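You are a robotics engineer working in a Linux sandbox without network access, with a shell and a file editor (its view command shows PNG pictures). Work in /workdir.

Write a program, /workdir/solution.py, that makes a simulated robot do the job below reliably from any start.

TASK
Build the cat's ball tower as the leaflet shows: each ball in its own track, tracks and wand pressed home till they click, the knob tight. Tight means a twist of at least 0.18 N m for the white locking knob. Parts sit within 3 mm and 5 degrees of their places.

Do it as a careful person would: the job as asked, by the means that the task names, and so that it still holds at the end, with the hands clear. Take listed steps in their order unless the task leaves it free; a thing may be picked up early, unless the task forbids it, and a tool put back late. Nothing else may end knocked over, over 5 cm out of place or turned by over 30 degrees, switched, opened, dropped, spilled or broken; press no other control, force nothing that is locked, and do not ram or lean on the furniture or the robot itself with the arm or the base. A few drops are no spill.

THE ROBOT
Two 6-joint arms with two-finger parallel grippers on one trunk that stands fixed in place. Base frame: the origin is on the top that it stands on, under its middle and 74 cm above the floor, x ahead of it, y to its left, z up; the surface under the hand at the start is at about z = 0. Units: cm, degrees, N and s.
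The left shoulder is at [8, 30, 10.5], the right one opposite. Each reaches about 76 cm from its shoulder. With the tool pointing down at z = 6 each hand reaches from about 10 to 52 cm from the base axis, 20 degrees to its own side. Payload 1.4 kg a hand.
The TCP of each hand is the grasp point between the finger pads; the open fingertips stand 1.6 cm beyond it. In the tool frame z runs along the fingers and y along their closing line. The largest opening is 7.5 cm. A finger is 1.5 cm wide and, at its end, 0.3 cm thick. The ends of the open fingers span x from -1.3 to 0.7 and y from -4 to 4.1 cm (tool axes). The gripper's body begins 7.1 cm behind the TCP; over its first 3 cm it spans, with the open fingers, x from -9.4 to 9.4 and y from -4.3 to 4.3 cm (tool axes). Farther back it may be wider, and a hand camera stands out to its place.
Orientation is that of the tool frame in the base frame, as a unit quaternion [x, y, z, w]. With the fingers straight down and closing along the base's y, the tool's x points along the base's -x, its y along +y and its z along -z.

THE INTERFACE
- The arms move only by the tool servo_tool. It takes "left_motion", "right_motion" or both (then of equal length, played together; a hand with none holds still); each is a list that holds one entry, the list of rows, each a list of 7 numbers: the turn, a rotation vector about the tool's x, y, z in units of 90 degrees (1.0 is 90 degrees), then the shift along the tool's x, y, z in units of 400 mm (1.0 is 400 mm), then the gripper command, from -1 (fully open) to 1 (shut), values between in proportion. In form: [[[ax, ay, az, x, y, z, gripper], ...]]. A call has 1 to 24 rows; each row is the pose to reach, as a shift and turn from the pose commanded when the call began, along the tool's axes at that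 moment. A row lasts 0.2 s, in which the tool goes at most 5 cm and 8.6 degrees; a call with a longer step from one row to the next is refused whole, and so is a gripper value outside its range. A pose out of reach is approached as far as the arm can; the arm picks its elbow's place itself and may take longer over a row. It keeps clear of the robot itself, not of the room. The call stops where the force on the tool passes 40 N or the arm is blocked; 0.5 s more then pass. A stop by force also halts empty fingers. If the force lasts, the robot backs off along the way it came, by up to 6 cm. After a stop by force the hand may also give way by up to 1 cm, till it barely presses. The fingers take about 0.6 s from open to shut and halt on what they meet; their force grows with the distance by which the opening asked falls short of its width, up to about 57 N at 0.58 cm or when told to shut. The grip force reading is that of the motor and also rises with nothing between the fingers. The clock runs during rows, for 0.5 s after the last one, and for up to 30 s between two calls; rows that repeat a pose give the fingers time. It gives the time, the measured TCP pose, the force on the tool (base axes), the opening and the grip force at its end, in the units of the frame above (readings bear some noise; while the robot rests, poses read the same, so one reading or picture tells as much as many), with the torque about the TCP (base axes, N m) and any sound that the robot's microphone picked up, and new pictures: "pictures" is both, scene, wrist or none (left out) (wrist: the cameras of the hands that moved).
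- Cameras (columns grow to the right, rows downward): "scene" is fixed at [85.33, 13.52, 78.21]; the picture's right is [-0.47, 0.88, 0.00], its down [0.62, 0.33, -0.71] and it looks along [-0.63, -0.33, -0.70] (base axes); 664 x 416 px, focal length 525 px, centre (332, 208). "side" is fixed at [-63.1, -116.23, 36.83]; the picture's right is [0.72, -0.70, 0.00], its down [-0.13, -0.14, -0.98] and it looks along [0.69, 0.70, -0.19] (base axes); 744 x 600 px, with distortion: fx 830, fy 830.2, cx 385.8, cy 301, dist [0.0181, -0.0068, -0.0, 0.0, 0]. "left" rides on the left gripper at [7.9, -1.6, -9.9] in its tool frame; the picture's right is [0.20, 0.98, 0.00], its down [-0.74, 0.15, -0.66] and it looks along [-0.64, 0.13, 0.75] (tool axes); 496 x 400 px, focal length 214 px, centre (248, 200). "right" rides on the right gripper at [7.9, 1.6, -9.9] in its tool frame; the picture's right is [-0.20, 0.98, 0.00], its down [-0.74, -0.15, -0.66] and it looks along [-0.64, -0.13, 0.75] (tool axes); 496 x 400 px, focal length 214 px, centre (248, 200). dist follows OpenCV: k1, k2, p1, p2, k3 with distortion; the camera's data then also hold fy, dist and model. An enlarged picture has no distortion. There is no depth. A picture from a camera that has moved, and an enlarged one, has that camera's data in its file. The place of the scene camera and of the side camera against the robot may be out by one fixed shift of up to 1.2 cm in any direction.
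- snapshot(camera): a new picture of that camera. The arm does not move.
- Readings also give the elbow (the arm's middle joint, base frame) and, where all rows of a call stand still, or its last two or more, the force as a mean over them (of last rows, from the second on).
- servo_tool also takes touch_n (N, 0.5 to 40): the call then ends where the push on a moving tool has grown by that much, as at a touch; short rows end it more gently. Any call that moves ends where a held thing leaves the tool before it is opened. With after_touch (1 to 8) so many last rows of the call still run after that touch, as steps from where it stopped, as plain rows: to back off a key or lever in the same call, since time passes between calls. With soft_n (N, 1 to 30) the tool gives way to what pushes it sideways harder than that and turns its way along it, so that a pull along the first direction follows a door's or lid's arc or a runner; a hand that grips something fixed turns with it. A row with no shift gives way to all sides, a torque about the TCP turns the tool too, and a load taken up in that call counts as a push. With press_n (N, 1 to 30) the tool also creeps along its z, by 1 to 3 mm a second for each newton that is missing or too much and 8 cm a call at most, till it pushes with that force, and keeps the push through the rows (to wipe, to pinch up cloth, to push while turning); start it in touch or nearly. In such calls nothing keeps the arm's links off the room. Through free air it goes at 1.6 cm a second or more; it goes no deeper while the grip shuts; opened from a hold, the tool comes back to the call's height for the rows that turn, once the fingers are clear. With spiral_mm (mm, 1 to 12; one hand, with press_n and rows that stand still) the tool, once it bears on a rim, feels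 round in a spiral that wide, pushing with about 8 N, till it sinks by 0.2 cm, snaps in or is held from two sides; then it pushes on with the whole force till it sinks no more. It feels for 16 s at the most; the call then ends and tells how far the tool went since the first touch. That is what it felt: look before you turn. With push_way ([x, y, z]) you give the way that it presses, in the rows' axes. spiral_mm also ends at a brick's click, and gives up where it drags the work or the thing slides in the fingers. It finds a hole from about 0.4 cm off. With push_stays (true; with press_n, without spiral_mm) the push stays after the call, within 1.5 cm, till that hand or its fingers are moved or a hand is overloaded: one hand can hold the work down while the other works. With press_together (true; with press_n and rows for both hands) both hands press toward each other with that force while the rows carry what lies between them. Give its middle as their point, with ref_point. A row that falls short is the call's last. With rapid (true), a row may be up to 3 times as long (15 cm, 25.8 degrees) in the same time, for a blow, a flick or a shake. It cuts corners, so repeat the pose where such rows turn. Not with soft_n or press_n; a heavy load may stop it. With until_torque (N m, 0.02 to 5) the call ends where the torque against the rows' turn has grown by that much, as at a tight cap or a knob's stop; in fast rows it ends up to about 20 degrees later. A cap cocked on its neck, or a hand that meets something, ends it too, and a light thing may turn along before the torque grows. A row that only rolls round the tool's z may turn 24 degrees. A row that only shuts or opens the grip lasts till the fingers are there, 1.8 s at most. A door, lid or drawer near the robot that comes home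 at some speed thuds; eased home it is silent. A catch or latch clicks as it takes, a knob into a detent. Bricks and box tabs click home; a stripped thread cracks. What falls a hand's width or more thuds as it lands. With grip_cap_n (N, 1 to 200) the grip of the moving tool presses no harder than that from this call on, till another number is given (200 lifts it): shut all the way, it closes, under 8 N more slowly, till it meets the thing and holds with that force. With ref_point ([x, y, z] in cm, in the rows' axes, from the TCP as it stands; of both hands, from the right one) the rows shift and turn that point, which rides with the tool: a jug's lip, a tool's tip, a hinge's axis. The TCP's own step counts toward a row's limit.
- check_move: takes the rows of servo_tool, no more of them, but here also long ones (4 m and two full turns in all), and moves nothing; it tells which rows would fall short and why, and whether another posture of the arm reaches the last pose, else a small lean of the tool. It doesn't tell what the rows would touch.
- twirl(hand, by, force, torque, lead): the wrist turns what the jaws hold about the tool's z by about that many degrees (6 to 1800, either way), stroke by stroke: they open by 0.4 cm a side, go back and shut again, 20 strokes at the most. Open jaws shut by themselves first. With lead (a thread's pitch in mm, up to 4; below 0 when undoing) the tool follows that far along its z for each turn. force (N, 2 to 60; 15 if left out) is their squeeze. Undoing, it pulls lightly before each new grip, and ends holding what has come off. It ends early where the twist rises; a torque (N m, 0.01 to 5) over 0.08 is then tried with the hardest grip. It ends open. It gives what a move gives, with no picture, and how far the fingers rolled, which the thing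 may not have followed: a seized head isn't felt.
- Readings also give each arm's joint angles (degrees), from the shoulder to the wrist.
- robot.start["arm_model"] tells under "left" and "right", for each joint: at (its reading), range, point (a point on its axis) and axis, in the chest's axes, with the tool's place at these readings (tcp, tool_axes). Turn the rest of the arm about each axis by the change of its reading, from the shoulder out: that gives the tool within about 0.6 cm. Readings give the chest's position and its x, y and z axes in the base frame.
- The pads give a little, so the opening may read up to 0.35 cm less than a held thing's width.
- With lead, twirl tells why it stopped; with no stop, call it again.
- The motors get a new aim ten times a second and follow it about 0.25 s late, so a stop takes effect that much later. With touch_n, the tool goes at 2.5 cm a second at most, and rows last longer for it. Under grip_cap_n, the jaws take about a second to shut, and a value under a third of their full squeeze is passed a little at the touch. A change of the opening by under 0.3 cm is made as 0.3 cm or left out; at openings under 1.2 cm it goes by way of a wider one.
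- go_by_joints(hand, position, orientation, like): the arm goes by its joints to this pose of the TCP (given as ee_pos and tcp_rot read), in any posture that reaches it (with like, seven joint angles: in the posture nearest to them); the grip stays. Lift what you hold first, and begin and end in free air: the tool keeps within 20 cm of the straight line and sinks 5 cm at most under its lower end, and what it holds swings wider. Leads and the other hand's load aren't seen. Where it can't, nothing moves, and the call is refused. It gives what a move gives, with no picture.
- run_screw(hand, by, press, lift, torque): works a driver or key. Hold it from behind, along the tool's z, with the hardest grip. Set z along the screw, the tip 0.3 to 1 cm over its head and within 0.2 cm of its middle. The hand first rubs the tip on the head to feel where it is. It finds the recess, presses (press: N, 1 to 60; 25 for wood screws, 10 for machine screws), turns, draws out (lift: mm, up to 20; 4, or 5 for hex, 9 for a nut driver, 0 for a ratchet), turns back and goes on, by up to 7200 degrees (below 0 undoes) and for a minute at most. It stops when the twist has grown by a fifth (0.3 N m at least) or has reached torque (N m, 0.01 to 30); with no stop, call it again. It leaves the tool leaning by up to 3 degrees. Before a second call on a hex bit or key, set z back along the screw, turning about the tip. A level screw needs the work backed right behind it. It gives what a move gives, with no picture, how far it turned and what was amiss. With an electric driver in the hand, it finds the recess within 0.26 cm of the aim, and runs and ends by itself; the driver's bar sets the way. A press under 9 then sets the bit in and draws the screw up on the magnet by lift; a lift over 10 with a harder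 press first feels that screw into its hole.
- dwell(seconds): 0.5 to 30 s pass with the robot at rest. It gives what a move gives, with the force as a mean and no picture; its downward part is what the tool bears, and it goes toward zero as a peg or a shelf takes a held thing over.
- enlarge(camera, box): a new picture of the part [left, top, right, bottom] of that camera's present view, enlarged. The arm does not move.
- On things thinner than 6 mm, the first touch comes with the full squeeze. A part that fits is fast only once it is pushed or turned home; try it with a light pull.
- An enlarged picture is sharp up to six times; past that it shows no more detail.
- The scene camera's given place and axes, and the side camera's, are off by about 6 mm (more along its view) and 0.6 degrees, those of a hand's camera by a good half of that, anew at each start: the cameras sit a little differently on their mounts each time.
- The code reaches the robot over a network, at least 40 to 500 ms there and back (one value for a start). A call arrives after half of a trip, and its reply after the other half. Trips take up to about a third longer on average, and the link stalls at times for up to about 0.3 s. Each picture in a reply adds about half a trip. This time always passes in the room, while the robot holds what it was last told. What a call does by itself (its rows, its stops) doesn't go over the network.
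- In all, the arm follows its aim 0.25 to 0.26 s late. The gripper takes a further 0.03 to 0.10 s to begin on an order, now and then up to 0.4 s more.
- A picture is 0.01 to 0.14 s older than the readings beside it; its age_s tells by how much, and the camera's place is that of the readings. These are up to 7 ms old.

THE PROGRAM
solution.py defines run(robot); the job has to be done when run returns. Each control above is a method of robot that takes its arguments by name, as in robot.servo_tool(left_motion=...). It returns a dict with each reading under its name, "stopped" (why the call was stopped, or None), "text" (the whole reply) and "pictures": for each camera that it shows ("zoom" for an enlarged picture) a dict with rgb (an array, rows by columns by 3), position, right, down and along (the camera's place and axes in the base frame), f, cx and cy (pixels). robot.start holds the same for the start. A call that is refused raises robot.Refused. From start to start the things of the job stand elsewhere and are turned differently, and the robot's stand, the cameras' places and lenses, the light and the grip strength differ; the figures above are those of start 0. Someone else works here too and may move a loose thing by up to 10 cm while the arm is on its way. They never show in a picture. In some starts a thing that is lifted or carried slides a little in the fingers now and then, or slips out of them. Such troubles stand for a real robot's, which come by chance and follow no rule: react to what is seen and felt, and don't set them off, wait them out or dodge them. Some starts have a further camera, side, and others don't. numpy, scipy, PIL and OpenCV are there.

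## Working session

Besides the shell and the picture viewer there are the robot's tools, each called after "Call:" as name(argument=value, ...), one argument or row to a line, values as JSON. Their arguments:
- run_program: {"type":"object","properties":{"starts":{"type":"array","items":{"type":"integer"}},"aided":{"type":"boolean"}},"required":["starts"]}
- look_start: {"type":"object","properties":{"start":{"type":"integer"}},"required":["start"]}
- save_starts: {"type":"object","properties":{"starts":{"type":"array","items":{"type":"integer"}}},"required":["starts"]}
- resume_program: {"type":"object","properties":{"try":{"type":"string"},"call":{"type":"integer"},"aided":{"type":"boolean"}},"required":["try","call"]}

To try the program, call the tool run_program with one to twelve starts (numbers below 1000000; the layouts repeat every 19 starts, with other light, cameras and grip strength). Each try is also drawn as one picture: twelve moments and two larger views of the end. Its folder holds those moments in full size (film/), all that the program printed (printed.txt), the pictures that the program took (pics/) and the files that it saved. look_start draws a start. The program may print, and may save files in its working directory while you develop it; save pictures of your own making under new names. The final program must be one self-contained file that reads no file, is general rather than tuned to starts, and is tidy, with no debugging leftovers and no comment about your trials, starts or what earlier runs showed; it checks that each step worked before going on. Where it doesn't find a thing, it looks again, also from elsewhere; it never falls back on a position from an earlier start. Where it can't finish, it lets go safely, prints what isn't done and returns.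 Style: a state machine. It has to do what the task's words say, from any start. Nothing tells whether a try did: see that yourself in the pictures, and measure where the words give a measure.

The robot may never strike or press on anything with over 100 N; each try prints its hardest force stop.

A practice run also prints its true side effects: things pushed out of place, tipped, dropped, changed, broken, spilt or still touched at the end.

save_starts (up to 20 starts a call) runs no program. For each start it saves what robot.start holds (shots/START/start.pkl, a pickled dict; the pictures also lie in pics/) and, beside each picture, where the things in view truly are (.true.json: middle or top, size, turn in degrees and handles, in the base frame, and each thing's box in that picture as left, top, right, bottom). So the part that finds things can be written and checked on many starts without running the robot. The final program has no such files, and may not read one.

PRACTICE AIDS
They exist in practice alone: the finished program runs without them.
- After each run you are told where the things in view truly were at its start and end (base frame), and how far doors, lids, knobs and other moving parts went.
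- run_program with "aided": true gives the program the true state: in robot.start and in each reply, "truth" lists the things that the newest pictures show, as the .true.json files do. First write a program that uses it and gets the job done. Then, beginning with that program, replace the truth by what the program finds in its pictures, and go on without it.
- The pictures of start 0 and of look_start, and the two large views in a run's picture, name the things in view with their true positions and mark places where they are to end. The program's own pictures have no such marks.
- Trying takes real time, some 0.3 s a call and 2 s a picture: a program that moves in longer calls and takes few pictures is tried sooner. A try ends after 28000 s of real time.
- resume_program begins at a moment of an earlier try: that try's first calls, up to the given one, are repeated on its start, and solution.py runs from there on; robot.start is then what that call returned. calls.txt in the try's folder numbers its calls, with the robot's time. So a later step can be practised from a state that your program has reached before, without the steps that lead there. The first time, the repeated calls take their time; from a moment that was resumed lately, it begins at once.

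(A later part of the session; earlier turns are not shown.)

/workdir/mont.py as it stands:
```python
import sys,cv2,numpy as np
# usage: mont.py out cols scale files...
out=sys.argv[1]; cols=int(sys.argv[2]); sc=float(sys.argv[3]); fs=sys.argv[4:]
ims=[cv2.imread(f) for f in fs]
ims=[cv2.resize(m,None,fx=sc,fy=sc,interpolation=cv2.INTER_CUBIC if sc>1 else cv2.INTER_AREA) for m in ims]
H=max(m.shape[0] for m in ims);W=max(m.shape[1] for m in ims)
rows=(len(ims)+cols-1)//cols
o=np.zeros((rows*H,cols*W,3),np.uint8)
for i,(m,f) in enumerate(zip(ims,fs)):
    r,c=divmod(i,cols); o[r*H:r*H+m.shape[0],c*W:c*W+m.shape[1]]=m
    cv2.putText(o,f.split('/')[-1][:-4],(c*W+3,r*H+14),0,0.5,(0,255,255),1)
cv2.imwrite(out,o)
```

```bash
cd /workdir/runs/019_start4; cut -c1-170 say.txt | head -70
```

```text
0 STATE survey None right 0 0 t 0.0
  fit0 11 purple1 sup 0.57 col 0.94 seen 0.86 sd 0.06 0.23 [30.85 -5.85  0.8 ] axis [-1.83  1.88] chg [-0.75  0.3   0.8 ]
  fit1 11 purple1 sup 0.55 col 0.93 seen 0.65 sd 0.08 0.25 [30.07 -4.54  0.3 ] axis [-0.54  0.12] chg [-0.55 -0.36  0.3 ]
  fit2 11 teal1 sup 0.56 col 0.99 seen 0.82 sd 0.02 0.19 [23.9  21.81  0.63] axis [ 0.88 -1.08] chg [ 0.6  -0.24  0.23]
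  fit3 11 teal1 sup 0.52 col 1.00 seen 0.84 sd 0.01 0.21 [24.09 21.48  0.25] axis [ 0.76 -0.5 ] chg [ 0.79 -0.57 -0.15]
  fit4 11 teal1 sup 0.56 col 1.00 seen 0.64 sd 0.02 0.24 [24.17 21.11  0.14] axis [ 1.41 -0.02] chg [ 0.02 -0.09 -0.26]
  fit5 11 orange1 sup 0.26 col 0.71 seen 0.53 sd 0.25 0.71 [ 8.85 67.89  0.  ] axis [-3.06  4.22] chg [ 0.85  2.14 -0.4 ]
  fit6 11 blue1 sup 0.64 col 0.84 seen 0.46 sd 0.22 1.14 [37.21 29.85  0.51] axis [-0.9  -0.98] chg [0.32 0.43 0.11]
  fit7 11 blue1 sup 0.70 col 0.94 seen 0.94 sd 0.07 0.64 [37.68 29.9   0.03] axis [-0.16  0.12] chg [ 0.79 -0.1  -0.37]
  fit8 11 blue1 sup 0.76 col 0.97 seen 1.00 sd 0.07 0.66 [37.8  29.72  0.04] axis [-0.51 -0.54] chg [ 0.34 -0.28 -0.36]
  fit9 11 blue1 sup 0.75 col 0.94 seen 1.00 sd 0.05 0.49 [38.   29.93  0.  ] axis [-0.04 -0.84] chg [ 0.53 -0.07 -0.4 ]
  fit10 11 red3 sup 0.39 col 0.05 seen 1.00 sd 0.31 0.30 [ 31.13 -16.03   0.34] axis [-0.01  0.02] chg [-1.14  1.17 -0.36]
  fit11 23 purple1 sup 0.52 col 0.95 seen 0.82 sd 0.03 0.27 [30.81 -4.44  1.17] axis [-3.2  -2.48] chg [-0.79 -0.26  1.17]
  fit12 23 purple1 sup 0.53 col 0.97 seen 0.70 sd 0.03 0.27 [29.32 -5.64 -0.26] axis [ 0.86 -0.68] chg [ 0.67  0.51 -0.26]
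  fit13 23 purple1 sup 0.52 col 0.97 seen 0.47 sd 0.07 0.34 [29.53 -5.28 -0.09] axis [ 0.47 -0.64] chg [-0.11  0.87 -0.09]
  fit14 23 teal1 sup 0.62 col 0.98 seen 0.32 sd 0.44 0.60 [23.72 21.51  0.16] axis [2.02 1.11] chg [-0.43  2.86 -0.24]
  fit15 23 orange1 sup 0.57 col 0.96 seen 0.55 sd 0.07 0.40 [ 32.71 -28.69   0.55] axis [-0.24  1.18] chg [ 0.34 -1.27  0.15]
  fit16 23 orange1 sup 0.56 col 0.84 seen 0.93 sd 0.03 0.20 [ 32.95 -28.6    0.73] axis [-0.12 -0.16] chg [ 0.58 -0.47  0.33]
  fit17 23 orange1 sup 0.56 col 0.93 seen 0.98 sd 0.03 0.23 [ 33.2  -28.94   0.86] axis [0.06 0.54] chg [ 0.11 -0.81  0.46]
  fit18 23 orange1 sup 0.55 col 0.98 seen 1.00 sd 0.02 0.16 [ 33.19 -29.07   0.81] axis [0.01 1.05] chg [ 0.1  -0.22  0.41]
  fit19 23 yellow1 sup 0.98 col 0.45 seen 0.45 sd 0.05 0.30 [ 19.13 -32.22   0.44] axis [-0.  0.] chg [-0.34  0.17  0.04]
  fit20 23 pink1 sup 0.93 col 0.64 seen 1.00 sd 0.04 0.30 [ 18.29 -40.17   0.59] axis [0. 0.] chg [0.18 0.19 0.19]
  fit21 23 pink1 sup 0.94 col 0.59 seen 0.63 sd 0.05 0.30 [ 18.5  -40.56   0.54] axis [0. 0.] chg [ 0.58 -0.    0.14]
  fit22 23 green1 sup 0.84 col 0.93 seen 0.48 sd 0.09 0.30 [ 19.41 -24.16   0.43] axis [-0. -0.] chg [-0.26 -0.13  0.03]
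  fit23 23 green1 sup 0.86 col 0.95 seen 0.80 sd 0.03 0.30 [ 19.71 -24.15   0.11] axis [-0.  0.] chg [-0.15  0.08 -0.29]
  fit24 23 green1 sup 0.94 col 0.99 seen 0.32 sd 0.06 0.30 [ 19.99 -24.22   0.4 ] axis [-0.  0.] chg [-0.45  0.19 -0.  ]
  fit25 23 red3 sup 0.14 col 0.21 seen 0.83 sd 0.23 0.30 [ 30.83 -37.54   0.73] axis [ 0.   -0.01] chg [ 0.03 -0.48  0.03]
  fit26 23 red3 sup 0.16 col 0.29 seen 0.75 sd 0.19 0.30 [ 32.55 -38.43   0.71] axis [0. 0.] chg [0.02 0.11 0.01]
  fit27 23 red3 sup 0.75 col 0.82 seen 1.00 sd 0.16 0.28 [ 36.98 -42.95   0.44] axis [0.07 0.02] chg [ 0.31 -0.15 -0.26]
  fit28 23 red3 sup 0.76 col 0.84 seen 1.00 sd 0.15 0.28 [ 37.5 -43.2   0.4] axis [0.02 0.22] chg [ 0.43 -0.14 -0.3 ]
23 STATE search None right 0 0 t 46.4
  fit29 26 white1 sup 0.64 col 0.80 seen 1.00 sd 0.03 0.24 [ 27.26 -41.14   0.49] axis [-0.07  0.02] chg [-0.01 -0.    0.09]
  fit30 42 yellow1 sup 0.35 col 0.73 seen 0.42 sd 0.40 0.30 [ 19.65 -32.32   0.31] axis [-0.  0.] chg [-0.74  0.51 -0.09]
  fit31 42 yellow1 sup 0.34 col 0.74 seen 0.42 sd 0.41 0.30 [ 19.64 -32.31   0.33] axis [-0.  0.] chg [-1.    0.47 -0.07]
77 STATE choose None right 0 0 t 141.8
77 STATE search yellow ball right 0 0 t 141.8
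  fit32 95 yellow1 sup 0.27 col 0.82 seen 0.38 sd 0.43 0.30 [ 19.52 -32.68   0.38] axis [-0. -0.] chg [-0.67 -0.04 -0.02]
  fit33 95 yellow1 sup 0.29 col 0.83 seen 0.37 sd 0.43 0.30 [ 19.51 -32.76   0.36] axis [-0.  0.] chg [-1.13  0.02 -0.04]
!! 130 search: the yellow ball can't be found
130 STATE give_up yellow ball right 0 0 t 236.2
!! 130 Not done: yellow ball, teal track, pink ball, orange track, green ball, cover, knob, wand
```

```bash
cd /workdir/runs/019_start0; grep -n "STATE\|!!" say.txt | awk '{printf "%s %s %s; ", $1,$3,$4} END{print ""}' | cut -c1-3500; grep -B7 -A3 '!! 51\|!! 160\|!! 226' say.txt | cut -c1-200
```

```text
1:0 survey None; 33:23 search None; 35:26 choose None; 36:26 approach yellow; 40:32 grasp yellow; 41:34 carry_over yellow; 45:37 align yellow; 52:44 lay_ball yellow; 53:45 release yellow; 54:47 verify yellow; 55:48 choose yellow; 56:48 approach teal; 58:!! approach: the; 59:51 choose teal; 60:51 approach teal; 64:59 grasp teal; 65:61 carry_over teal; 69:63 align teal; 76:69 press_track teal; 88:80 release teal; 89:82 verify teal; 92:83 choose teal; 93:83 approach pink; 97:90 grasp pink; 98:94 carry_over pink; 102:97 align pink; 109:103 lay_ball pink; 110:104 release pink; 111:106 verify pink; 112:107 choose pink; 113:107 approach orange; 117:113 grasp orange; 118:117 carry_over orange; 128:119 align orange; 147:126 press_track orange; 159:137 release orange; 160:139 verify orange; 163:140 choose orange; 164:140 approach green; 168:147 grasp green; 169:151 carry_over green; 173:154 align green; 179:!! align: the; 180:160 let_go green; 182:165 choose green; 183:165 search green; 185:168 choose green; 186:168 approach green; 190:174 grasp green; 191:178 carry_over green; 195:181 align green; 202:187 lay_ball green; 203:188 release green; 204:190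 verify green; 205:191 choose green; 206:191 approach cover; 210:201 grasp cover; 211:203 carry_over cover; 215:206 align cover; 222:214 lay_cover cover; 224:216 release cover; 225:218 verify cover; 228:219 choose cover; 229:219 approach knob; 232:!! approach: the; 233:226 search knob; 235:229 choose knob; 236:229 approach knob; 240:239 grasp knob; 241:241 carry_over knob; 245:245 align knob; 255:257 start_knob knob; 263:263 regrip_knob knob; 266:271 screw_knob knob; 268:272 regrip_knob knob; 271:279 screw_knob knob; 273:280 regrip_knob knob; 276:287 screw_knob knob; 278:288 regrip_knob knob; 281:294 screw_knob knob; 283:295 regrip_knob knob; 286:301 screw_knob knob; 288:302 regrip_knob knob; 291:308 screw_knob knob; 293:309 regrip_knob knob; 296:315 screw_knob knob; 298:316 regrip_knob knob; 301:323 screw_knob knob; 303:324 regrip_knob knob; 306:330 screw_knob knob; 308:331 regrip_knob knob; 311:337 screw_knob knob; 313:338 regrip_knob knob; 316:344 screw_knob knob; 318:345 regrip_knob knob; 321:351 screw_knob knob; 323:352 regrip_knob knob; 326:358 screw_knob knob; 328:359 regrip_knob knob; 331:365 screw_knob knob; 333:366 regrip_knob knob; 336:372 screw_knob knob; 338:373 regrip_knob knob; 341:379 tighten_knob knob; 345:!! The knob; 348:384 release knob; 349:387 verify knob; 352:389 choose knob; 353:389 approach wand; 357:397 grasp wand; 358:402 carry_over wand; 362:405 align wand; 378:420 plug_wand wand; 399:434 release wand; 400:436 verify wand; 403:437 choose wand; 404:437 finish None; 405:!! The ball; 
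   offset [ 0.15 -0.09  1.62] [('yellow', [30.8, -20.4, 4.2], 3, -1.0), ('foot', [24.6, -23.1, 3.0], 0, -157.0)]
44 STATE lay_ball yellow ball right 0 0 t 74.4
45 STATE release yellow ball right 0 0 t 76.3
47 STATE verify yellow ball right 0 0 t 79.9
48 STATE choose yellow ball right 0 0 t 79.9
48 STATE approach teal track right 0 0 t 79.9
  fit41 50 teal1 sup 0.67 col 1.00 seen 0.97 sd 0.00 0.07 [15.78  4.81  0.45] axis [-0.04 -0.4 ] chg [-0.52  0.24  0.05]
!! 51 approach: the teal track has moved
51 STATE choose teal track right 0 0 t 86.2
51 STATE approach teal track right 0 0 t 86.2
  fit42 53 teal1 sup 0.70 col 1.00 seen 0.95 sd 0.00 0.07 [15.7   4.65  0.43] axis [-0.16 -0.18] chg [0.25 0.21 0.03]
--
   offset [ 0.54 -0.03  8.89] [('green', [28.7, -21.5, 20.8], 8, 10.0), ('foot', [24.6, -23.1, 3.0], 0, -157.0)]
154 STATE align green ball right 0 0 t 248.9
  fit96 157 green1 sup 0.33 col 0.77 seen 0.58 sd 0.07 0.10 [ 27.22 -21.69  12.59] axis [0.15 0.14] chg [ 0.13 -0.24  0.46]
  fit97 157 purple3 sup 0.55 col 0.99 seen 0.23 sd 0.02 0.08 [ 22.89 -23.07   0.03] axis [-0.24 -0.03] chg [-0.16  0.01  0.  ]
   offset [ 0.32 -0.28  2.66] [('green', [28.7, -21.4, 14.1], 1, 12.0), ('foot', [24.6, -23.1, 3.0], 0, -157.0)]
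  fit98 160 green1 sup 0.23 col 0.70 seen 0.50 sd 0.08 0.10 [ 26.93 -20.96  11.97] axis [-0.4  -0.15] chg [0.04 0.39 0.32]
  fit99 160 purple3 sup 0.56 col 0.99 seen 0.22 sd 0.02 0.09 [ 22.84 -23.07   0.05] axis [ 0.09 -0.01] chg [-0.    0.01  0.03]
!! 160 align: the green ball is not seen in the fingers
160 STATE let_go green ball right 0 0 t 257.3
163    call {'touch_n': 6} [-11.31 -21.68  -9.13] [-0.13 -0.38] F [ 1.3 -0.8  1.5] M [ 0.    0.01 -0.01] gap 3.35 stopped in row 12 (right hand): the force on the tool changed by as much as was asked;
165 STATE choose green ball right 0 0 t 271.4
--
218 STATE verify cover right 12 0 t 357.4
  fit119 219 blue1 sup 0.74 col 0.91 seen 0.95 sd 0.01 0.17 [ 23.22 -23.21  14.  ] axis [-0.03  0.11] chg [ 0.07  0.05 -0.1 ]
  fit120 219 purple3 sup 0.55 col 0.98 seen 0.21 sd 0.01 0.07 [ 23.18 -23.28  -0.01] axis [-0.06  0.06] chg [ 0.03 -0.02 -0.02]
219 STATE choose cover right 12 0 t 357.4
219 STATE approach knob right 12 0 t 357.4
  fit121 222 white1 sup 0.80 col 0.60 seen 1.00 sd 0.01 0.17 [ 24.57 -59.3    0.16] axis [-0.03 -0.11] chg [-0.15  0.05 -0.05]
  fit122 225 white1 sup 0.04 col 0.17 seen 0.87 sd 0.23 0.30 [ 23.6  -61.56   0.38] axis [-0.   -0.01] chg [-0.96 -2.25  0.22]
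!! 226 approach: the knob is not where it was
226 STATE search knob right 12 0 t 370.8
  fit123 229 white1 sup 0.72 col 0.64 seen 1.00 sd 0.03 0.24 [ 30.89 -58.41   0.31] axis [-0.06  0.07] chg [ 0.03 -0.08 -0.09]
229 STATE choose knob right 12 0 t 373.4
```

```bash
cd /workdir/runs; python ../mont.py ../pics/m.png 4 1 019_start4/fit019.jpg 019_start4/fit030.jpg 019_start4/fit032.jpg 019_start4/fit020.jpg 019_start0/fit096.jpg 019_start0/fit098.jpg 019_start0/fit122.jpg 019_start0/fit123.jpg; sed -n 118,147p 019_start0/say.txt | cut -c1-180
```

```text
117 STATE carry_over orange track right 0 0 t 185.5
  fit65 119 orange1 sup 0.58 col 0.99 seen 0.75 sd 0.01 0.12 [ 22.77 -22.89  12.6 ] axis [-0.66  0.15] chg [ 0.06 -0.01  0.09]
  fit66 119 orange1 sup 0.57 col 0.99 seen 0.75 sd 0.01 0.12 [ 22.77 -22.89  12.6 ] axis [-0.67  0.14] chg [0.37 0.12 0.06]
  fit67 119 orange1 sup 0.57 col 0.99 seen 0.74 sd 0.01 0.12 [ 22.77 -22.89  12.6 ] axis [-0.52 -0.2 ] chg [-0.24 -0.13  0.08]
  fit68 119 orange1 sup 0.33 col 0.98 seen 0.74 sd 0.01 0.22 [ 22.61 -22.91  12.62] axis [6.19 0.8 ] chg [0.56 0.24 0.01]
  fit69 119 orange1 sup 0.34 col 0.99 seen 0.75 sd 0.01 0.16 [ 22.84 -22.87  12.6 ] axis [-7.26 -1.54] chg [-0.53 -0.26  0.03]
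  fit70 119 orange1 sup 0.26 col 0.98 seen 0.77 sd 0.01 0.30 [ 22.46 -22.98  12.51] axis [14.39  4.7 ] chg [ 0.8   0.33 -0.24]
  fit71 119 orange1 sup 0.26 col 0.95 seen 0.77 sd 0.01 0.14 [ 22.96 -22.77  12.89] axis [-19.33  -7.69] chg [-0.79 -0.32  0.2 ]
  fit72 119 purple2 sup 0.52 col 0.99 seen 0.21 sd 0.01 0.14 [ 22.9  -23.21   0.15] axis [ 0.05 -0.  ] chg [ 0.07 -0.12  0.14]
   offset [-0.14  0.33  2.95] [('orange', [24.4, -22.8, 16.2], 1, -33.0), ('foot', [24.6, -23.1, 3.0], 0, -157.0)]
119 STATE align orange track right 0 0 t 190.3
  fit73 123 orange1 sup 0.57 col 0.99 seen 0.74 sd 0.01 0.12 [ 22.82 -23.29  11.55] axis [0.27 0.1 ] chg [0.02 0.01 0.04]
  fit74 123 orange1 sup 0.56 col 0.99 seen 0.74 sd 0.01 0.12 [ 22.82 -23.29  11.55] axis [0.27 0.08] chg [0.33 0.13 0.01]
  fit75 123 orange1 sup 0.56 col 0.99 seen 0.74 sd 0.01 0.12 [ 22.82 -23.29  11.56] axis [ 0.61 -0.42] chg [-0.28 -0.11  0.03]
  fit76 123 orange1 sup 0.34 col 0.98 seen 0.74 sd 0.01 0.20 [ 22.72 -23.3   11.69] axis [5.15 1.42] chg [0.56 0.25 0.07]
  fit77 123 orange1 sup 0.35 col 0.98 seen 0.74 sd 0.01 0.14 [ 22.91 -23.26  11.79] axis [-7.49 -1.9 ] chg [-0.53 -0.22  0.21]
  fit78 123 orange1 sup 0.25 col 0.98 seen 0.77 sd 0.01 0.31 [ 22.5  -23.4   11.42] axis [15.86  4.95] chg [ 0.73  0.31 -0.34]
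  fit79 123 orange1 sup 0.29 col 0.97 seen 0.78 sd 0.01 0.12 [ 23.02 -23.17  11.59] axis [-15.62  -4.72] chg [-0.81 -0.28 -0.1 ]
  fit80 123 purple2 sup 0.52 col 0.99 seen 0.21 sd 0.01 0.14 [ 22.94 -23.31   0.19] axis [0.11 0.08] chg [ 0.03 -0.1   0.04]
   offset [-0.14  0.01  1.87] [('orange', [24.5, -23.1, 15.1], 0, -33.0), ('foot', [24.6, -23.1, 3.0], 0, -157.0)]
  fit81 126 orange1 sup 0.57 col 0.99 seen 0.74 sd 0.01 0.12 [ 22.95 -23.34  11.14] axis [ 0.1  -0.33] chg [-0.06 -0.01 -0.01]
  fit82 126 orange1 sup 0.56 col 0.99 seen 0.74 sd 0.01 0.13 [ 22.94 -23.34  11.14] axis [ 0.17 -0.33] chg [ 0.24  0.1  -0.03]
  fit83 126 orange1 sup 0.56 col 0.99 seen 0.74 sd 0.01 0.12 [ 22.95 -23.34  11.14] axis [-0.09 -0.36] chg [-0.34 -0.13 -0.03]
  fit84 126 orange1 sup 0.33 col 0.98 seen 0.75 sd 0.01 0.20 [ 22.79 -23.37  11.23] axis [ 7.22 -0.51] chg [ 0.42  0.21 -0.  ]
  fit85 126 orange1 sup 0.36 col 0.98 seen 0.74 sd 0.01 0.13 [ 23.03 -23.32  11.36] axis [-7.5 -2.2] chg [-0.61 -0.23  0.12]
  fit86 126 orange1 sup 0.26 col 0.98 seen 0.77 sd 0.01 0.29 [ 22.62 -23.43  11.04] axis [15.62  4.09] chg [ 0.63  0.29 -0.31]
  fit87 126 orange1 sup 0.29 col 0.96 seen 0.78 sd 0.01 0.12 [ 23.14 -23.22  11.27] axis [-16.37  -5.23] chg [-0.88 -0.28 -0.08]
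  fit88 126 purple2 sup 0.52 col 0.99 seen 0.21 sd 0.01 0.14 [ 22.95 -23.3    0.17] axis [-0.   -0.01] chg [-0.01 -0.   -0.01]
   offset [-0.   -0.04  1.46] [('orange', [24.7, -23.1, 14.7], 1, -33.0), ('foot', [24.6, -23.1, 3.0], 0, -157.0)]
126 STATE press_track orange track right 0 0 t 198.5
```

View /workdir/pics/m.png

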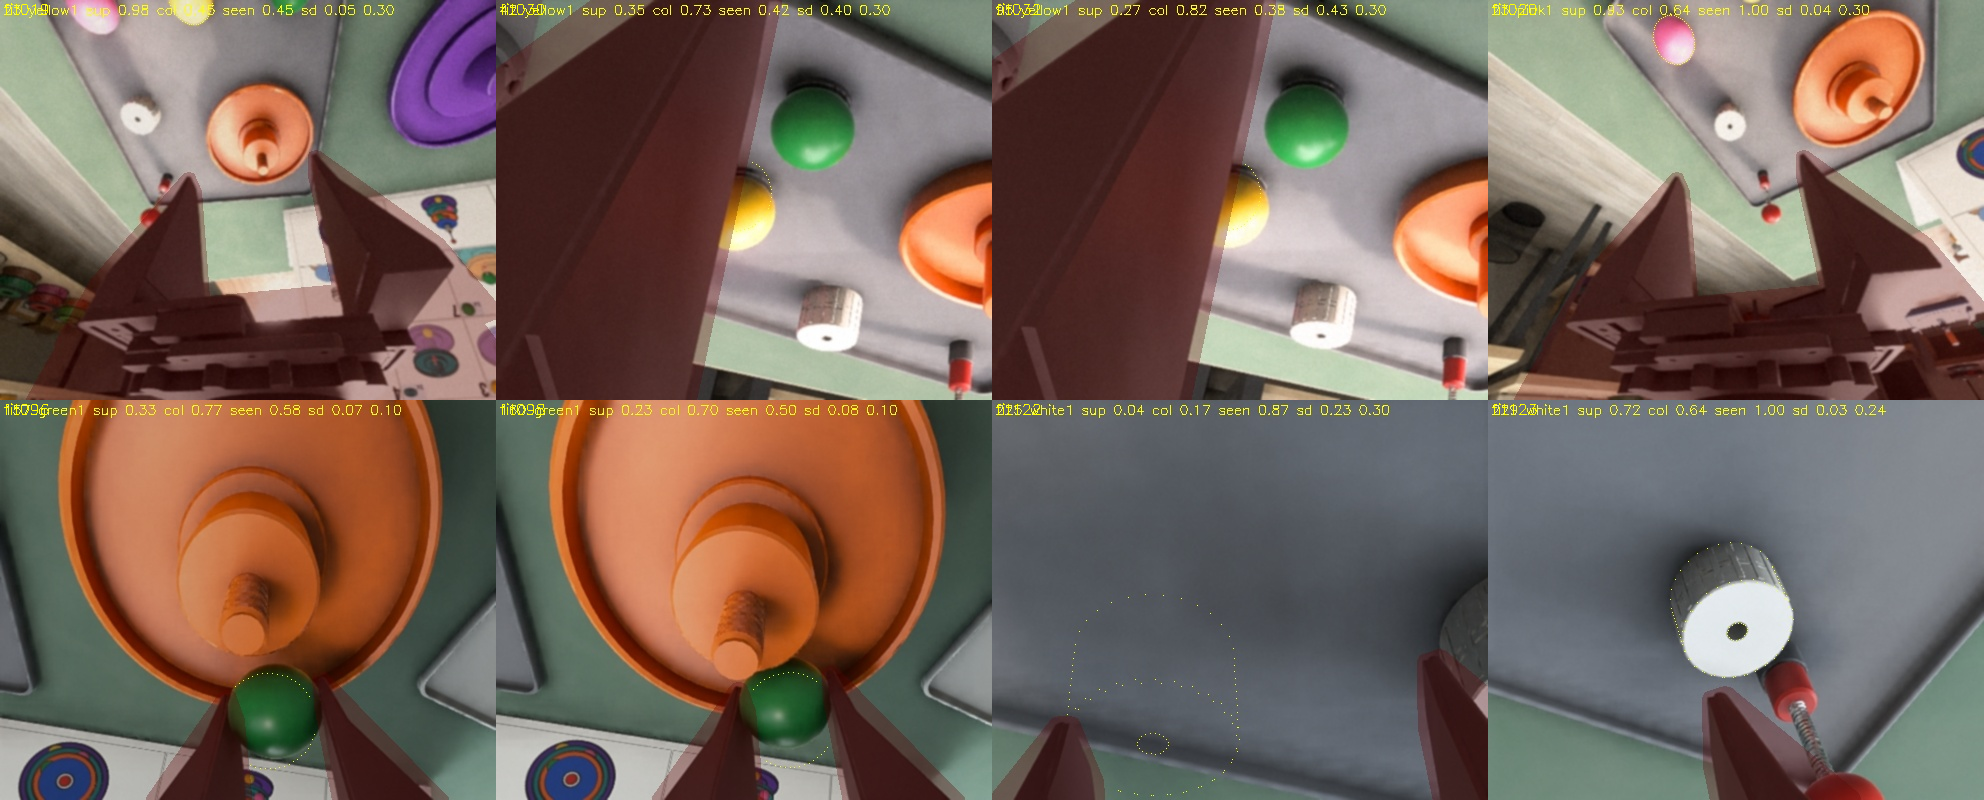

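```bash
cd /workdir/runs/019_start10; grep "STATE\|!!" say.txt | grep -v "screw_knob\|regrip" | awk '{printf "%s %s %s %s/%s; ", $1,$3,$4,$(NF-4),$(NF-3)} END{print ""}' | cut -c1-2600; grep -c "STATE screw" say.txt; awk '/STATE align knob/,/STATE regrip/' say.txt | grep "offset\|STATE\|call" | cut -c1-150;  awk '/STATE align wand/,/STATE release/' say.txt | grep "offset\|STATE\|snap" | cut -c1-150
```

```text
0 survey None right/0; 22 search None right/0; 25 choose None right/0; 26 approach yellow left/6; 38 grasp yellow left/6; 43 carry_over yellow left/6; 46 align yellow left/6; 53 lay_ball yellow left/6; 54 release yellow left/6; 56 verify yellow left/6; 57 choose yellow left/6; 57 approach teal left/0; 64 grasp teal left/0; 68 carry_over teal left/0; 70 align teal left/0; 91 press_track teal left/0; 101 release teal left/0; 103 verify teal left/0; 104 choose teal left/0; 104 approach pink left/22; 115 grasp pink left/22; 120 carry_over pink left/22; 123 align pink left/22; 131 lay_ball pink left/22; 132 release pink left/22; 134 verify pink left/22; 135 choose pink left/22; 135 approach orange left/14; 145 grasp orange left/14; 147 carry_over orange left/14; 149 align orange left/14; 159 press_track orange left/14; 169 release orange left/14; 171 verify orange left/14; 172 choose orange left/14; 172 approach green left/0; 179 grasp green left/0; 184 carry_over green left/0; 187 align green left/0; 195 lay_ball green left/0; 196 release green left/0; 198 verify green left/0; 199 choose green left/0; 199 approach cover left/14; 207 grasp cover left/14; 209 carry_over cover left/14; 212 align cover left/14; 224 lay_cover cover left/14; 226 release cover left/14; 228 verify cover left/14; 229 choose cover left/14; 229 approach knob left/28; 240 grasp knob left/28; 244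 carry_over knob left/28; 248 align knob left/28; 276 start_knob knob left/28; 425 tighten_knob knob left/16; 479 tighten_knob knob left/16; 552 tighten_knob knob left/16; !! The knob with/about; 558 release knob left/16; 561 verify knob left/16; 563 choose knob left/16; 565 approach wand right/46; 575 grasp wand right/46; 578 carry_over wand right/46; 581 align wand right/46; 593 plug_wand wand right/46; 637 release wand right/46; 639 verify wand right/46; 640 choose wand right/46; 640 finish None right/46; !! The ball The/ball; 
15
248 STATE align knob left 28 55 t 482.3
   offset [0.17 0.15 2.29] [('knob', [30.5, 17.0, 19.6], 1, 6.0), ('foot', [30.4, 16.8, 3.0], 0, 30.0)]
   offset [0.01 0.17 1.51] [('knob', [30.5, 17.0, 18.8], 0, 6.0), ('foot', [30.4, 16.8, 3.0], 0, 30.0)]
   offset [-0.1  -0.06  1.27] [('knob', [30.4, 16.8, 18.5], 1, 5.0), ('foot', [30.4, 16.8, 3.0], 0, 30.0)]
   offset [-0.07 -0.14  1.44] [('knob', [30.5, 16.7, 18.7], 1, 6.0), ('foot', [30.4, 16.8, 3.0], 0, 30.0)]
   offset [ 0.08 -0.05  1.37] [('knob', [30.6, 16.8, 18.6], 1, 6.0), ('foot', [30.4, 16.8, 3.0], 0, 30.0)]
   offset [-0.04  0.07  1.34] [('knob', [30.5, 16.9, 18.6], 1, 6.0), ('foot', [30.4, 16.8, 3.0], 0, 30.0)]
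276 STATE start_knob knob left 28 55 t 516.9
   offset [0.   0.08 0.91] [('knob', [30.5, 16.9, 18.1], 1, 6.0), ('foot', [30.4, 16.8, 3.0], 0, 30.0)]
   offset [ 0.09 -0.    1.49] [('knob', [30.7, 16.9, 18.7], 1, 6.0), ('foot', [30.4, 16.8, 3.0], 0, 30.0)]
   offset [0.03 0.03 1.31] [('knob', [30.6, 16.9, 18.5], 1, 6.0), ('foot', [30.4, 16.8, 3.0], 0, 30.0)]
   offset [ 0.16 -0.06  0.99] [('knob', [30.7, 16.8, 18.2], 0, 6.0), ('foot', [30.4, 16.8, 3.0], 0, 30.0)]
   offset [-0.13  0.12  1.27] [('knob', [30.5, 17.0, 18.5], 2, 6.0), ('foot', [30.4, 16.8, 3.0], 0, 30.0)]
   offset [-0.05  0.05  1.27] [('knob', [30.5, 16.9, 18.5], 1, 6.0), ('foot', [30.4, 16.8, 3.0], 0, 30.0)]
   offset [-0.07  0.11  0.97] [('knob', [30.5, 17.0, 18.2], 1, 6.0), ('foot', [30.4, 16.8, 3.0], 0, 30.0)]
   offset [-0.01  0.02  1.32] [('knob', [30.6, 16.9, 18.5], 1, 5.0), ('foot', [30.4, 16.8, 3.0], 0, 30.0)]
   offset [ 0.05 -0.04  1.  ] [('knob', [30.6, 16.9, 18.2], 1, 6.0), ('foot', [30.4, 16.8, 3.0], 0, 30.0)]
   offset [-0.12  0.19  1.12] [('knob', [30.4, 17.0, 18.4], 1, 6.0), ('foot', [30.4, 16.8, 3.0], 0, 30.0)]
   offset [-0.06  0.06  1.14] [('knob', [30.5, 16.9, 18.3], 1, 5.0), ('foot', [30.4, 16.8, 3.0], 0, 30.0)]
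   offset [-0.07  0.04  1.35] [('knob', [30.5, 16.9, 18.6], 1, 6.0), ('foot', [30.4, 16.8, 3.0], 0, 30.0)]
   offset [ 0.1  -0.09  0.97] [('knob', [30.7, 16.8, 18.2], 1, 6.0), ('foot', [30.4, 16.8, 3.0], 0, 30.0)]
   offset [-0.02  0.03  1.29] [('knob', [30.6, 16.9, 18.5], 1, 6.0), ('foot', [30.4, 16.8, 3.0], 0, 30.0)]
   offset [ 0.05 -0.03  0.98] [('knob', [30.6, 16.9, 18.2], 1, 6.0), ('foot', [30.4, 16.8, 3.0], 0, 30.0)]
   offset [-0.02  0.03  1.31] [('knob', [30.6, 16.9, 18.5], 1, 6.0), ('foot', [30.4, 16.8, 3.0], 0, 30.0)]
   offset [0.06 0.   0.97] [('knob', [30.6, 16.9, 18.2], 1, 6.0), ('foot', [30.4, 16.8, 3.0], 0, 30.0)]
   offset [-0.08  0.14  1.31] [('knob', [30.5, 17.0, 18.5], 1, 6.0), ('foot', [30.4, 16.8, 3.0], 0, 30.0)]
   offset [ 0.07 -0.04  1.27] [('knob', [30.7, 16.8, 18.5], 1, 6.0), ('foot', [30.4, 16.8, 3.0], 0, 30.0)]
   offset [ 0.13 -0.08  1.  ] [('knob', [30.7, 16.8, 18.2], 1, 6.0), ('foot', [30.4, 16.8, 3.0], 0, 30.0)]
   offset [0.03 0.04 1.37] [('knob', [30.6, 16.9, 18.5], 1, 6.0), ('foot', [30.4, 16.8, 3.0], 0, 30.0)]
   offset [0.08 0.03 0.97] [('knob', [30.6, 16.9, 18.2], 1, 6.0), ('foot', [30.4, 16.8, 3.0], 0, 30.0)]
   offset [-0.14 -0.17  1.23] [('knob', [30.4, 16.7, 18.4], 1, 6.0), ('foot', [30.4, 16.8, 3.0], 0, 30.0)]
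   offset [-0.04 -0.08  1.31] [('knob', [30.6, 16.8, 18.5], 1, 6.0), ('foot', [30.4, 16.8, 3.0], 0, 30.0)]
   offset [ 0.24 -0.01  1.52] [('knob', [30.9, 16.9, 18.7], 1, 6.0), ('foot', [30.4, 16.8, 3.0], 0, 30.0)]
   offset [-0.11 -0.04  0.69] [('knob', [30.4, 16.8, 17.9], 0, 6.0), ('foot', [30.4, 16.8, 3.0], 0, 30.0)]
385    call {'until_torque': 0.15, 'press_n': 2} [ 0.06 -0.29  0.56] [-2.39  2.59] F [-3.7  2.   8.1] M [0.   0.47 0.14] gap 3.24  [('knob', [30.4, 16
   offset [-0.06 -0.03  0.63] [('knob', [30.4, 16.8, 17.8], 0, -102.0), ('foot', [30.4, 16.8, 3.0], 0, 30.0)]
387 STATE regrip_knob knob left 28 55 t 663.1
581 STATE align wand right 46 0 t 1110.1
   offset [0.13 0.36 1.01] [('wand', [30.0, 17.1, 23.0], 3, -38.0), ('foot', [30.2, 16.7, 3.0], 0, 21.0)]
   offset [-0.16 -0.11  1.44] [('wand', [29.7, 16.6, 23.4], 2, -38.0), ('foot', [30.2, 16.7, 3.0], 0, 21.0)]
   offset [-0.11  0.    1.28] [('wand', [29.8, 16.7, 23.3], 2, -38.0), ('foot', [30.2, 16.7, 3.0], 0, 21.0)]
   offset [ 0.05 -0.05  1.39] [('wand', [29.9, 16.6, 23.4], 3, -38.0), ('foot', [30.2, 16.7, 3.0], 0, 21.0)]
593 STATE plug_wand wand right 46 0 t 1126.7
   offset [ 0.01 -0.07  0.95] [('wand', [29.9, 16.6, 22.9], 3, -38.0), ('foot', [30.2, 16.7, 3.0], 0, 21.0)]
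   offset [0.02 0.04 1.48] [('wand', [29.9, 16.8, 23.4], 3, -38.0), ('foot', [30.2, 16.7, 3.0], 0, 21.0)]
   offset [0.07 0.15 0.9 ] [('wand', [29.9, 16.8, 22.9], 3, -38.0), ('foot', [30.2, 16.8, 3.0], 0, 21.0)]
   offset [-0.16 -0.02  1.08] [('wand', [29.8, 16.8, 23.0], 3, -38.0), ('foot', [30.2, 16.8, 3.0], 0, 21.0)]
   offset [-0.13 -0.05  2.14] [('wand', [29.7, 16.7, 24.1], 3, -38.0), ('foot', [30.2, 16.8, 3.0], 0, 21.0)]
   offset [-0.23 -0.24  1.  ] [('wand', [29.7, 16.5, 22.9], 3, -38.0), ('foot', [30.2, 16.8, 3.0], 0, 21.0)]
   offset [0.05 0.09 0.96] [('wand', [29.9, 16.8, 22.9], 3, -38.0), ('foot', [30.2, 16.8, 3.0], 0, 21.0)]
   offset [ 0.04 -0.06  1.07] [('wand', [30.0, 16.8, 23.0], 2, -38.0), ('foot', [30.2, 16.8, 3.0], 0, 21.0)]
   offset [ 0.07 -0.01  0.89] [('wand', [30.0, 16.8, 22.8], 3, -38.0), ('foot', [30.2, 16.8, 3.0], 0, 21.0)]
   offset [0.02 0.05 1.33] [('wand', [30.0, 17.0, 23.2], 2, -38.0), ('foot', [30.2, 16.8, 3.0], 0, 21.0)]
   offset [-0.05 -0.1   0.36] [('wand', [30.0, 16.8, 22.2], 3, -38.0), ('foot', [30.2, 16.8, 3.0], 0, 21.0)]
636    call {} [-0.24 -0.38 -0.69] [0.31 0.09] F [ 2.   2.3 16.8] M [-0.23  0.25 -0.02] gap 2.19 heard: snap [('wand', [29.9, 16.7, 21.9], 3, -38.0), 
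637 STATE release wand right 46 0 t 1200.9
```

```bash
cd /workdir/runs/019_start10; awk '/STATE regrip/,/STATE verify knob/' say.txt | grep "call\|tighten" | cut -c1-215 | sed 's/until_torque/ut/; s/stopped in row/STOP/' | awk 'NR%2==1 || /STOP/ || /tighten/' | head -60
```

```text
394    call {'ut': 0.15, 'press_n': 2} [-0.13 -0.14  0.47] [-1.02  1.52] F [-1.   0.1  9.4] M [-0.08  0.76  0.16] gap 3.24  [('knob', [30.4, 16.8, 17.8], 0, 159.0), ('foot', [30.4, 16.8, 3.0], 0, 30.0)]
409    call {'ut': 0.15, 'press_n': 2} [-0.22 -0.03  0.39] [-0.93  1.27] F [-1.2  1.1  8.1] M [-0.05  0.83  0.16] gap 3.29  [('knob', [30.3, 16.9, 17.7], 0, -38.0), ('foot', [30.3, 16.9, 3.0], 0, 28.0)]
418    call {'ut': 0.15, 'press_n': 2} [-0.18  0.08  0.46] [-1.11  0.54] F [-1.1  0.6  0.3] M [ 0.4   0.23 -0.13] gap 3.24 STOP 3 (left hand): the torque grew by the amount asked; the commanded p
425 STATE tighten_knob knob left 16 50 t 753.2
427    call {} [ 0.06 -0.03  0.4 ] [-1.81  1.11] F [ 2.6 -5.5 11.9] M [0.75 0.3  0.12] gap 3.24  [('knob', [30.3, 17.0, 17.7], 1, -55.0), ('foot', [30.3, 16.9, 3.0], 0, 27.0)]
429    call {} [ 0.1  -0.07  0.37] [-2.38  1.51] F [ 2.3 -6.5 11. ] M [0.67 0.11 0.13] gap 3.24  [('knob', [30.3, 17.0, 17.7], 0, -60.0), ('foot', [30.3, 16.9, 3.0], 0, 28.0)]
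431    call {} [ 0.12 -0.12  0.35] [-2.11  2.02] F [ 2.  -4.3 10. ] M [ 0.43 -0.07  0.08] gap 3.24  [('knob', [30.4, 17.0, 17.7], 0, -66.0), ('foot', [30.3, 16.9, 3.0], 0, 28.0)]
433    call {} [ 0.12 -0.13  0.35] [-1.98  2.32] F [ 3.2 -4.5 10. ] M [ 0.42 -0.02  0.1 ] gap 3.24  [('knob', [30.4, 17.0, 17.7], 0, -72.0), ('foot', [30.4, 16.9, 3.0], 0, 28.0)]
435    call {} [ 0.09 -0.14  0.35] [-1.84  2.67] F [ 3.  -4.6  9.9] M [0.39 0.12 0.12] gap 3.24  [('knob', [30.4, 17.0, 17.7], 0, -78.0), ('foot', [30.4, 17.0, 3.0], 0, 28.0)]
437    call {'press_n': 1} [ 0.1  -0.14  0.35] [-1.61  2.86] F [-0.3 -2.2  4.4] M [ 0.31 -0.04  0.07] gap 3.24  [('knob', [30.4, 17.0, 17.6], 0, -81.0), ('foot', [30.4, 17.0, 3.0], 0, 28.0)]
455    call {'ut': 0.15, 'press_n': 2} [-0.08 -0.15  0.25] [-0.99  2.13] F [-2.7  1.9  5.5] M [-0.25  0.62  0.14] gap 3.24  [('knob', [30.4, 16.9, 17.6], 0, 82.0), ('foot', [30.4, 16.9, 3.0], 0, 26.0)]
472    call {'ut': 0.15, 'press_n': 2} [-0.14 -0.12  0.27] [-1.35  2.06] F [1.2 0.9 1.9] M [-0.17  0.55 -0.11] gap 3.27 STOP 20 (left hand): the torque grew by the amount asked; the commanded pos
479 STATE tighten_knob knob left 16 50 t 876.7
480    call {'press_n': 8} [-0.03 -0.1   0.18] [-0.6   0.16] F [ 3.3 -1.8 12. ] M [0.21 0.37 0.02] gap 3.29  [('knob', [30.4, 16.9, 17.5], 0, -113.0), ('foot', [30.4, 16.8, 3.0], 0, 26.0)]
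482    call {} [-0.01 -0.14  0.17] [-1.61  0.34] F [ 3.2 -1.5 10.7] M [0.11 0.17 0.11] gap 3.29  [('knob', [30.4, 16.9, 17.5], 0, -118.0), ('foot', [30.4, 16.8, 3.0], 0, 26.0)]
484    call {} [ 0.02 -0.08  0.19] [-1.48  0.45] F [ 2.1 -2.4 11.4] M [-0.07  0.12  0.12] gap 3.29  [('knob', [30.4, 16.8, 17.5], 0, -124.0), ('foot', [30.4, 16.8, 3.0], 0, 26.0)]
486    call {} [ 0.04 -0.08  0.21] [-1.53  0.79] F [ 1.6 -1.9 10.1] M [0.02 0.01 0.13] gap 3.29  [('knob', [30.4, 16.8, 17.5], 0, -130.0), ('foot', [30.4, 16.8, 3.0], 0, 26.0)]
488    call {} [ 0.03 -0.09  0.21] [-1.45  0.81] F [ 1.5 -1.8 10.7] M [-0.24 -0.09  0.12] gap 3.29  [('knob', [30.4, 16.8, 17.4], 0, -136.0), ('foot', [30.4, 16.8, 3.0], 0, 26.0)]
490    call {} [ 0.   -0.11  0.21] [-1.53  0.93] F [ 0.6 -1.9  9.5] M [-0.28  0.02  0.09] gap 3.29  [('knob', [30.4, 16.8, 17.4], 0, -141.0), ('foot', [30.4, 16.8, 3.0], 0, 26.0)]
498    call {'ut': 0.15, 'press_n': 2} [-0.22 -0.1   0.1 ] [-0.78  1.39] F [-2.6  2.   7.2] M [-0.15  0.59  0.1 ] gap 3.24  [('knob', [30.3, 16.9, 17.4], 0, 119.0), ('foot', [30.3, 16.9, 3.0], 0, 25.0)]
512    call {'ut': 0.15, 'press_n': 2} [-0.13 -0.23 -0.  ] [-1.36  1.66] F [-0.9  0.5  9.8] M [-0.12  0.87  0.17] gap 3.29  [('knob', [30.3, 16.8, 17.3], 0, -75.0), ('foot', [30.3, 16.8, 3.0], 0, 25.0)]
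528    call {'ut': 0.15, 'press_n': 2} [-0.08 -0.14 -0.01] [-0.99  1.71] F [-0.3  0.7 11.5] M [-0.01  1.04  0.12] gap 3.24  [('knob', [30.3, 16.8, 17.2], 0, 90.0), ('foot', [30.3, 16.8, 3.0], 0, 24.0)]
544    call {'ut': 0.15, 'press_n': 2} [-0.29  0.08 -0.06] [-0.08 -0.05] F [-3.6  3.3 -2.5] M [ 0.21  0.07 -0.41] gap 3.24 STOP 3 (left hand): the torque grew by the amount asked; the commanded p
552 STATE tighten_knob knob left 16 50 t 1049.0
553    call {'press_n': 8} [ 0.03 -0.25 -0.1 ] [-0.65  0.53] F [ 1.  -2.3 10.8] M [0.4  0.28 0.03] gap 3.24  [('knob', [30.2, 16.8, 17.2], 0, -11.0), ('foot', [30.2, 16.7, 3.0], 0, 21.0)]
555    call {} [ 0.01 -0.33 -0.13] [-1.47  1.05] F [ 1.  -3.1 10. ] M [0.47 0.22 0.5 ] gap 3.24  [('knob', [30.2, 16.8, 17.2], 0, -14.0), ('foot', [30.2, 16.7, 3.0], 0, 21.0)]
557    call {} [ 0.12 -0.2  -0.13] [-1.42  0.8 ] F [-6.1  2.4  4.6] M [ 0.21 -0.05  0.11] gap 3.24  [('knob', [30.2, 16.8, 17.2], 0, -17.0), ('foot', [30.2, 16.7, 3.0], 0, 21.0)]
```

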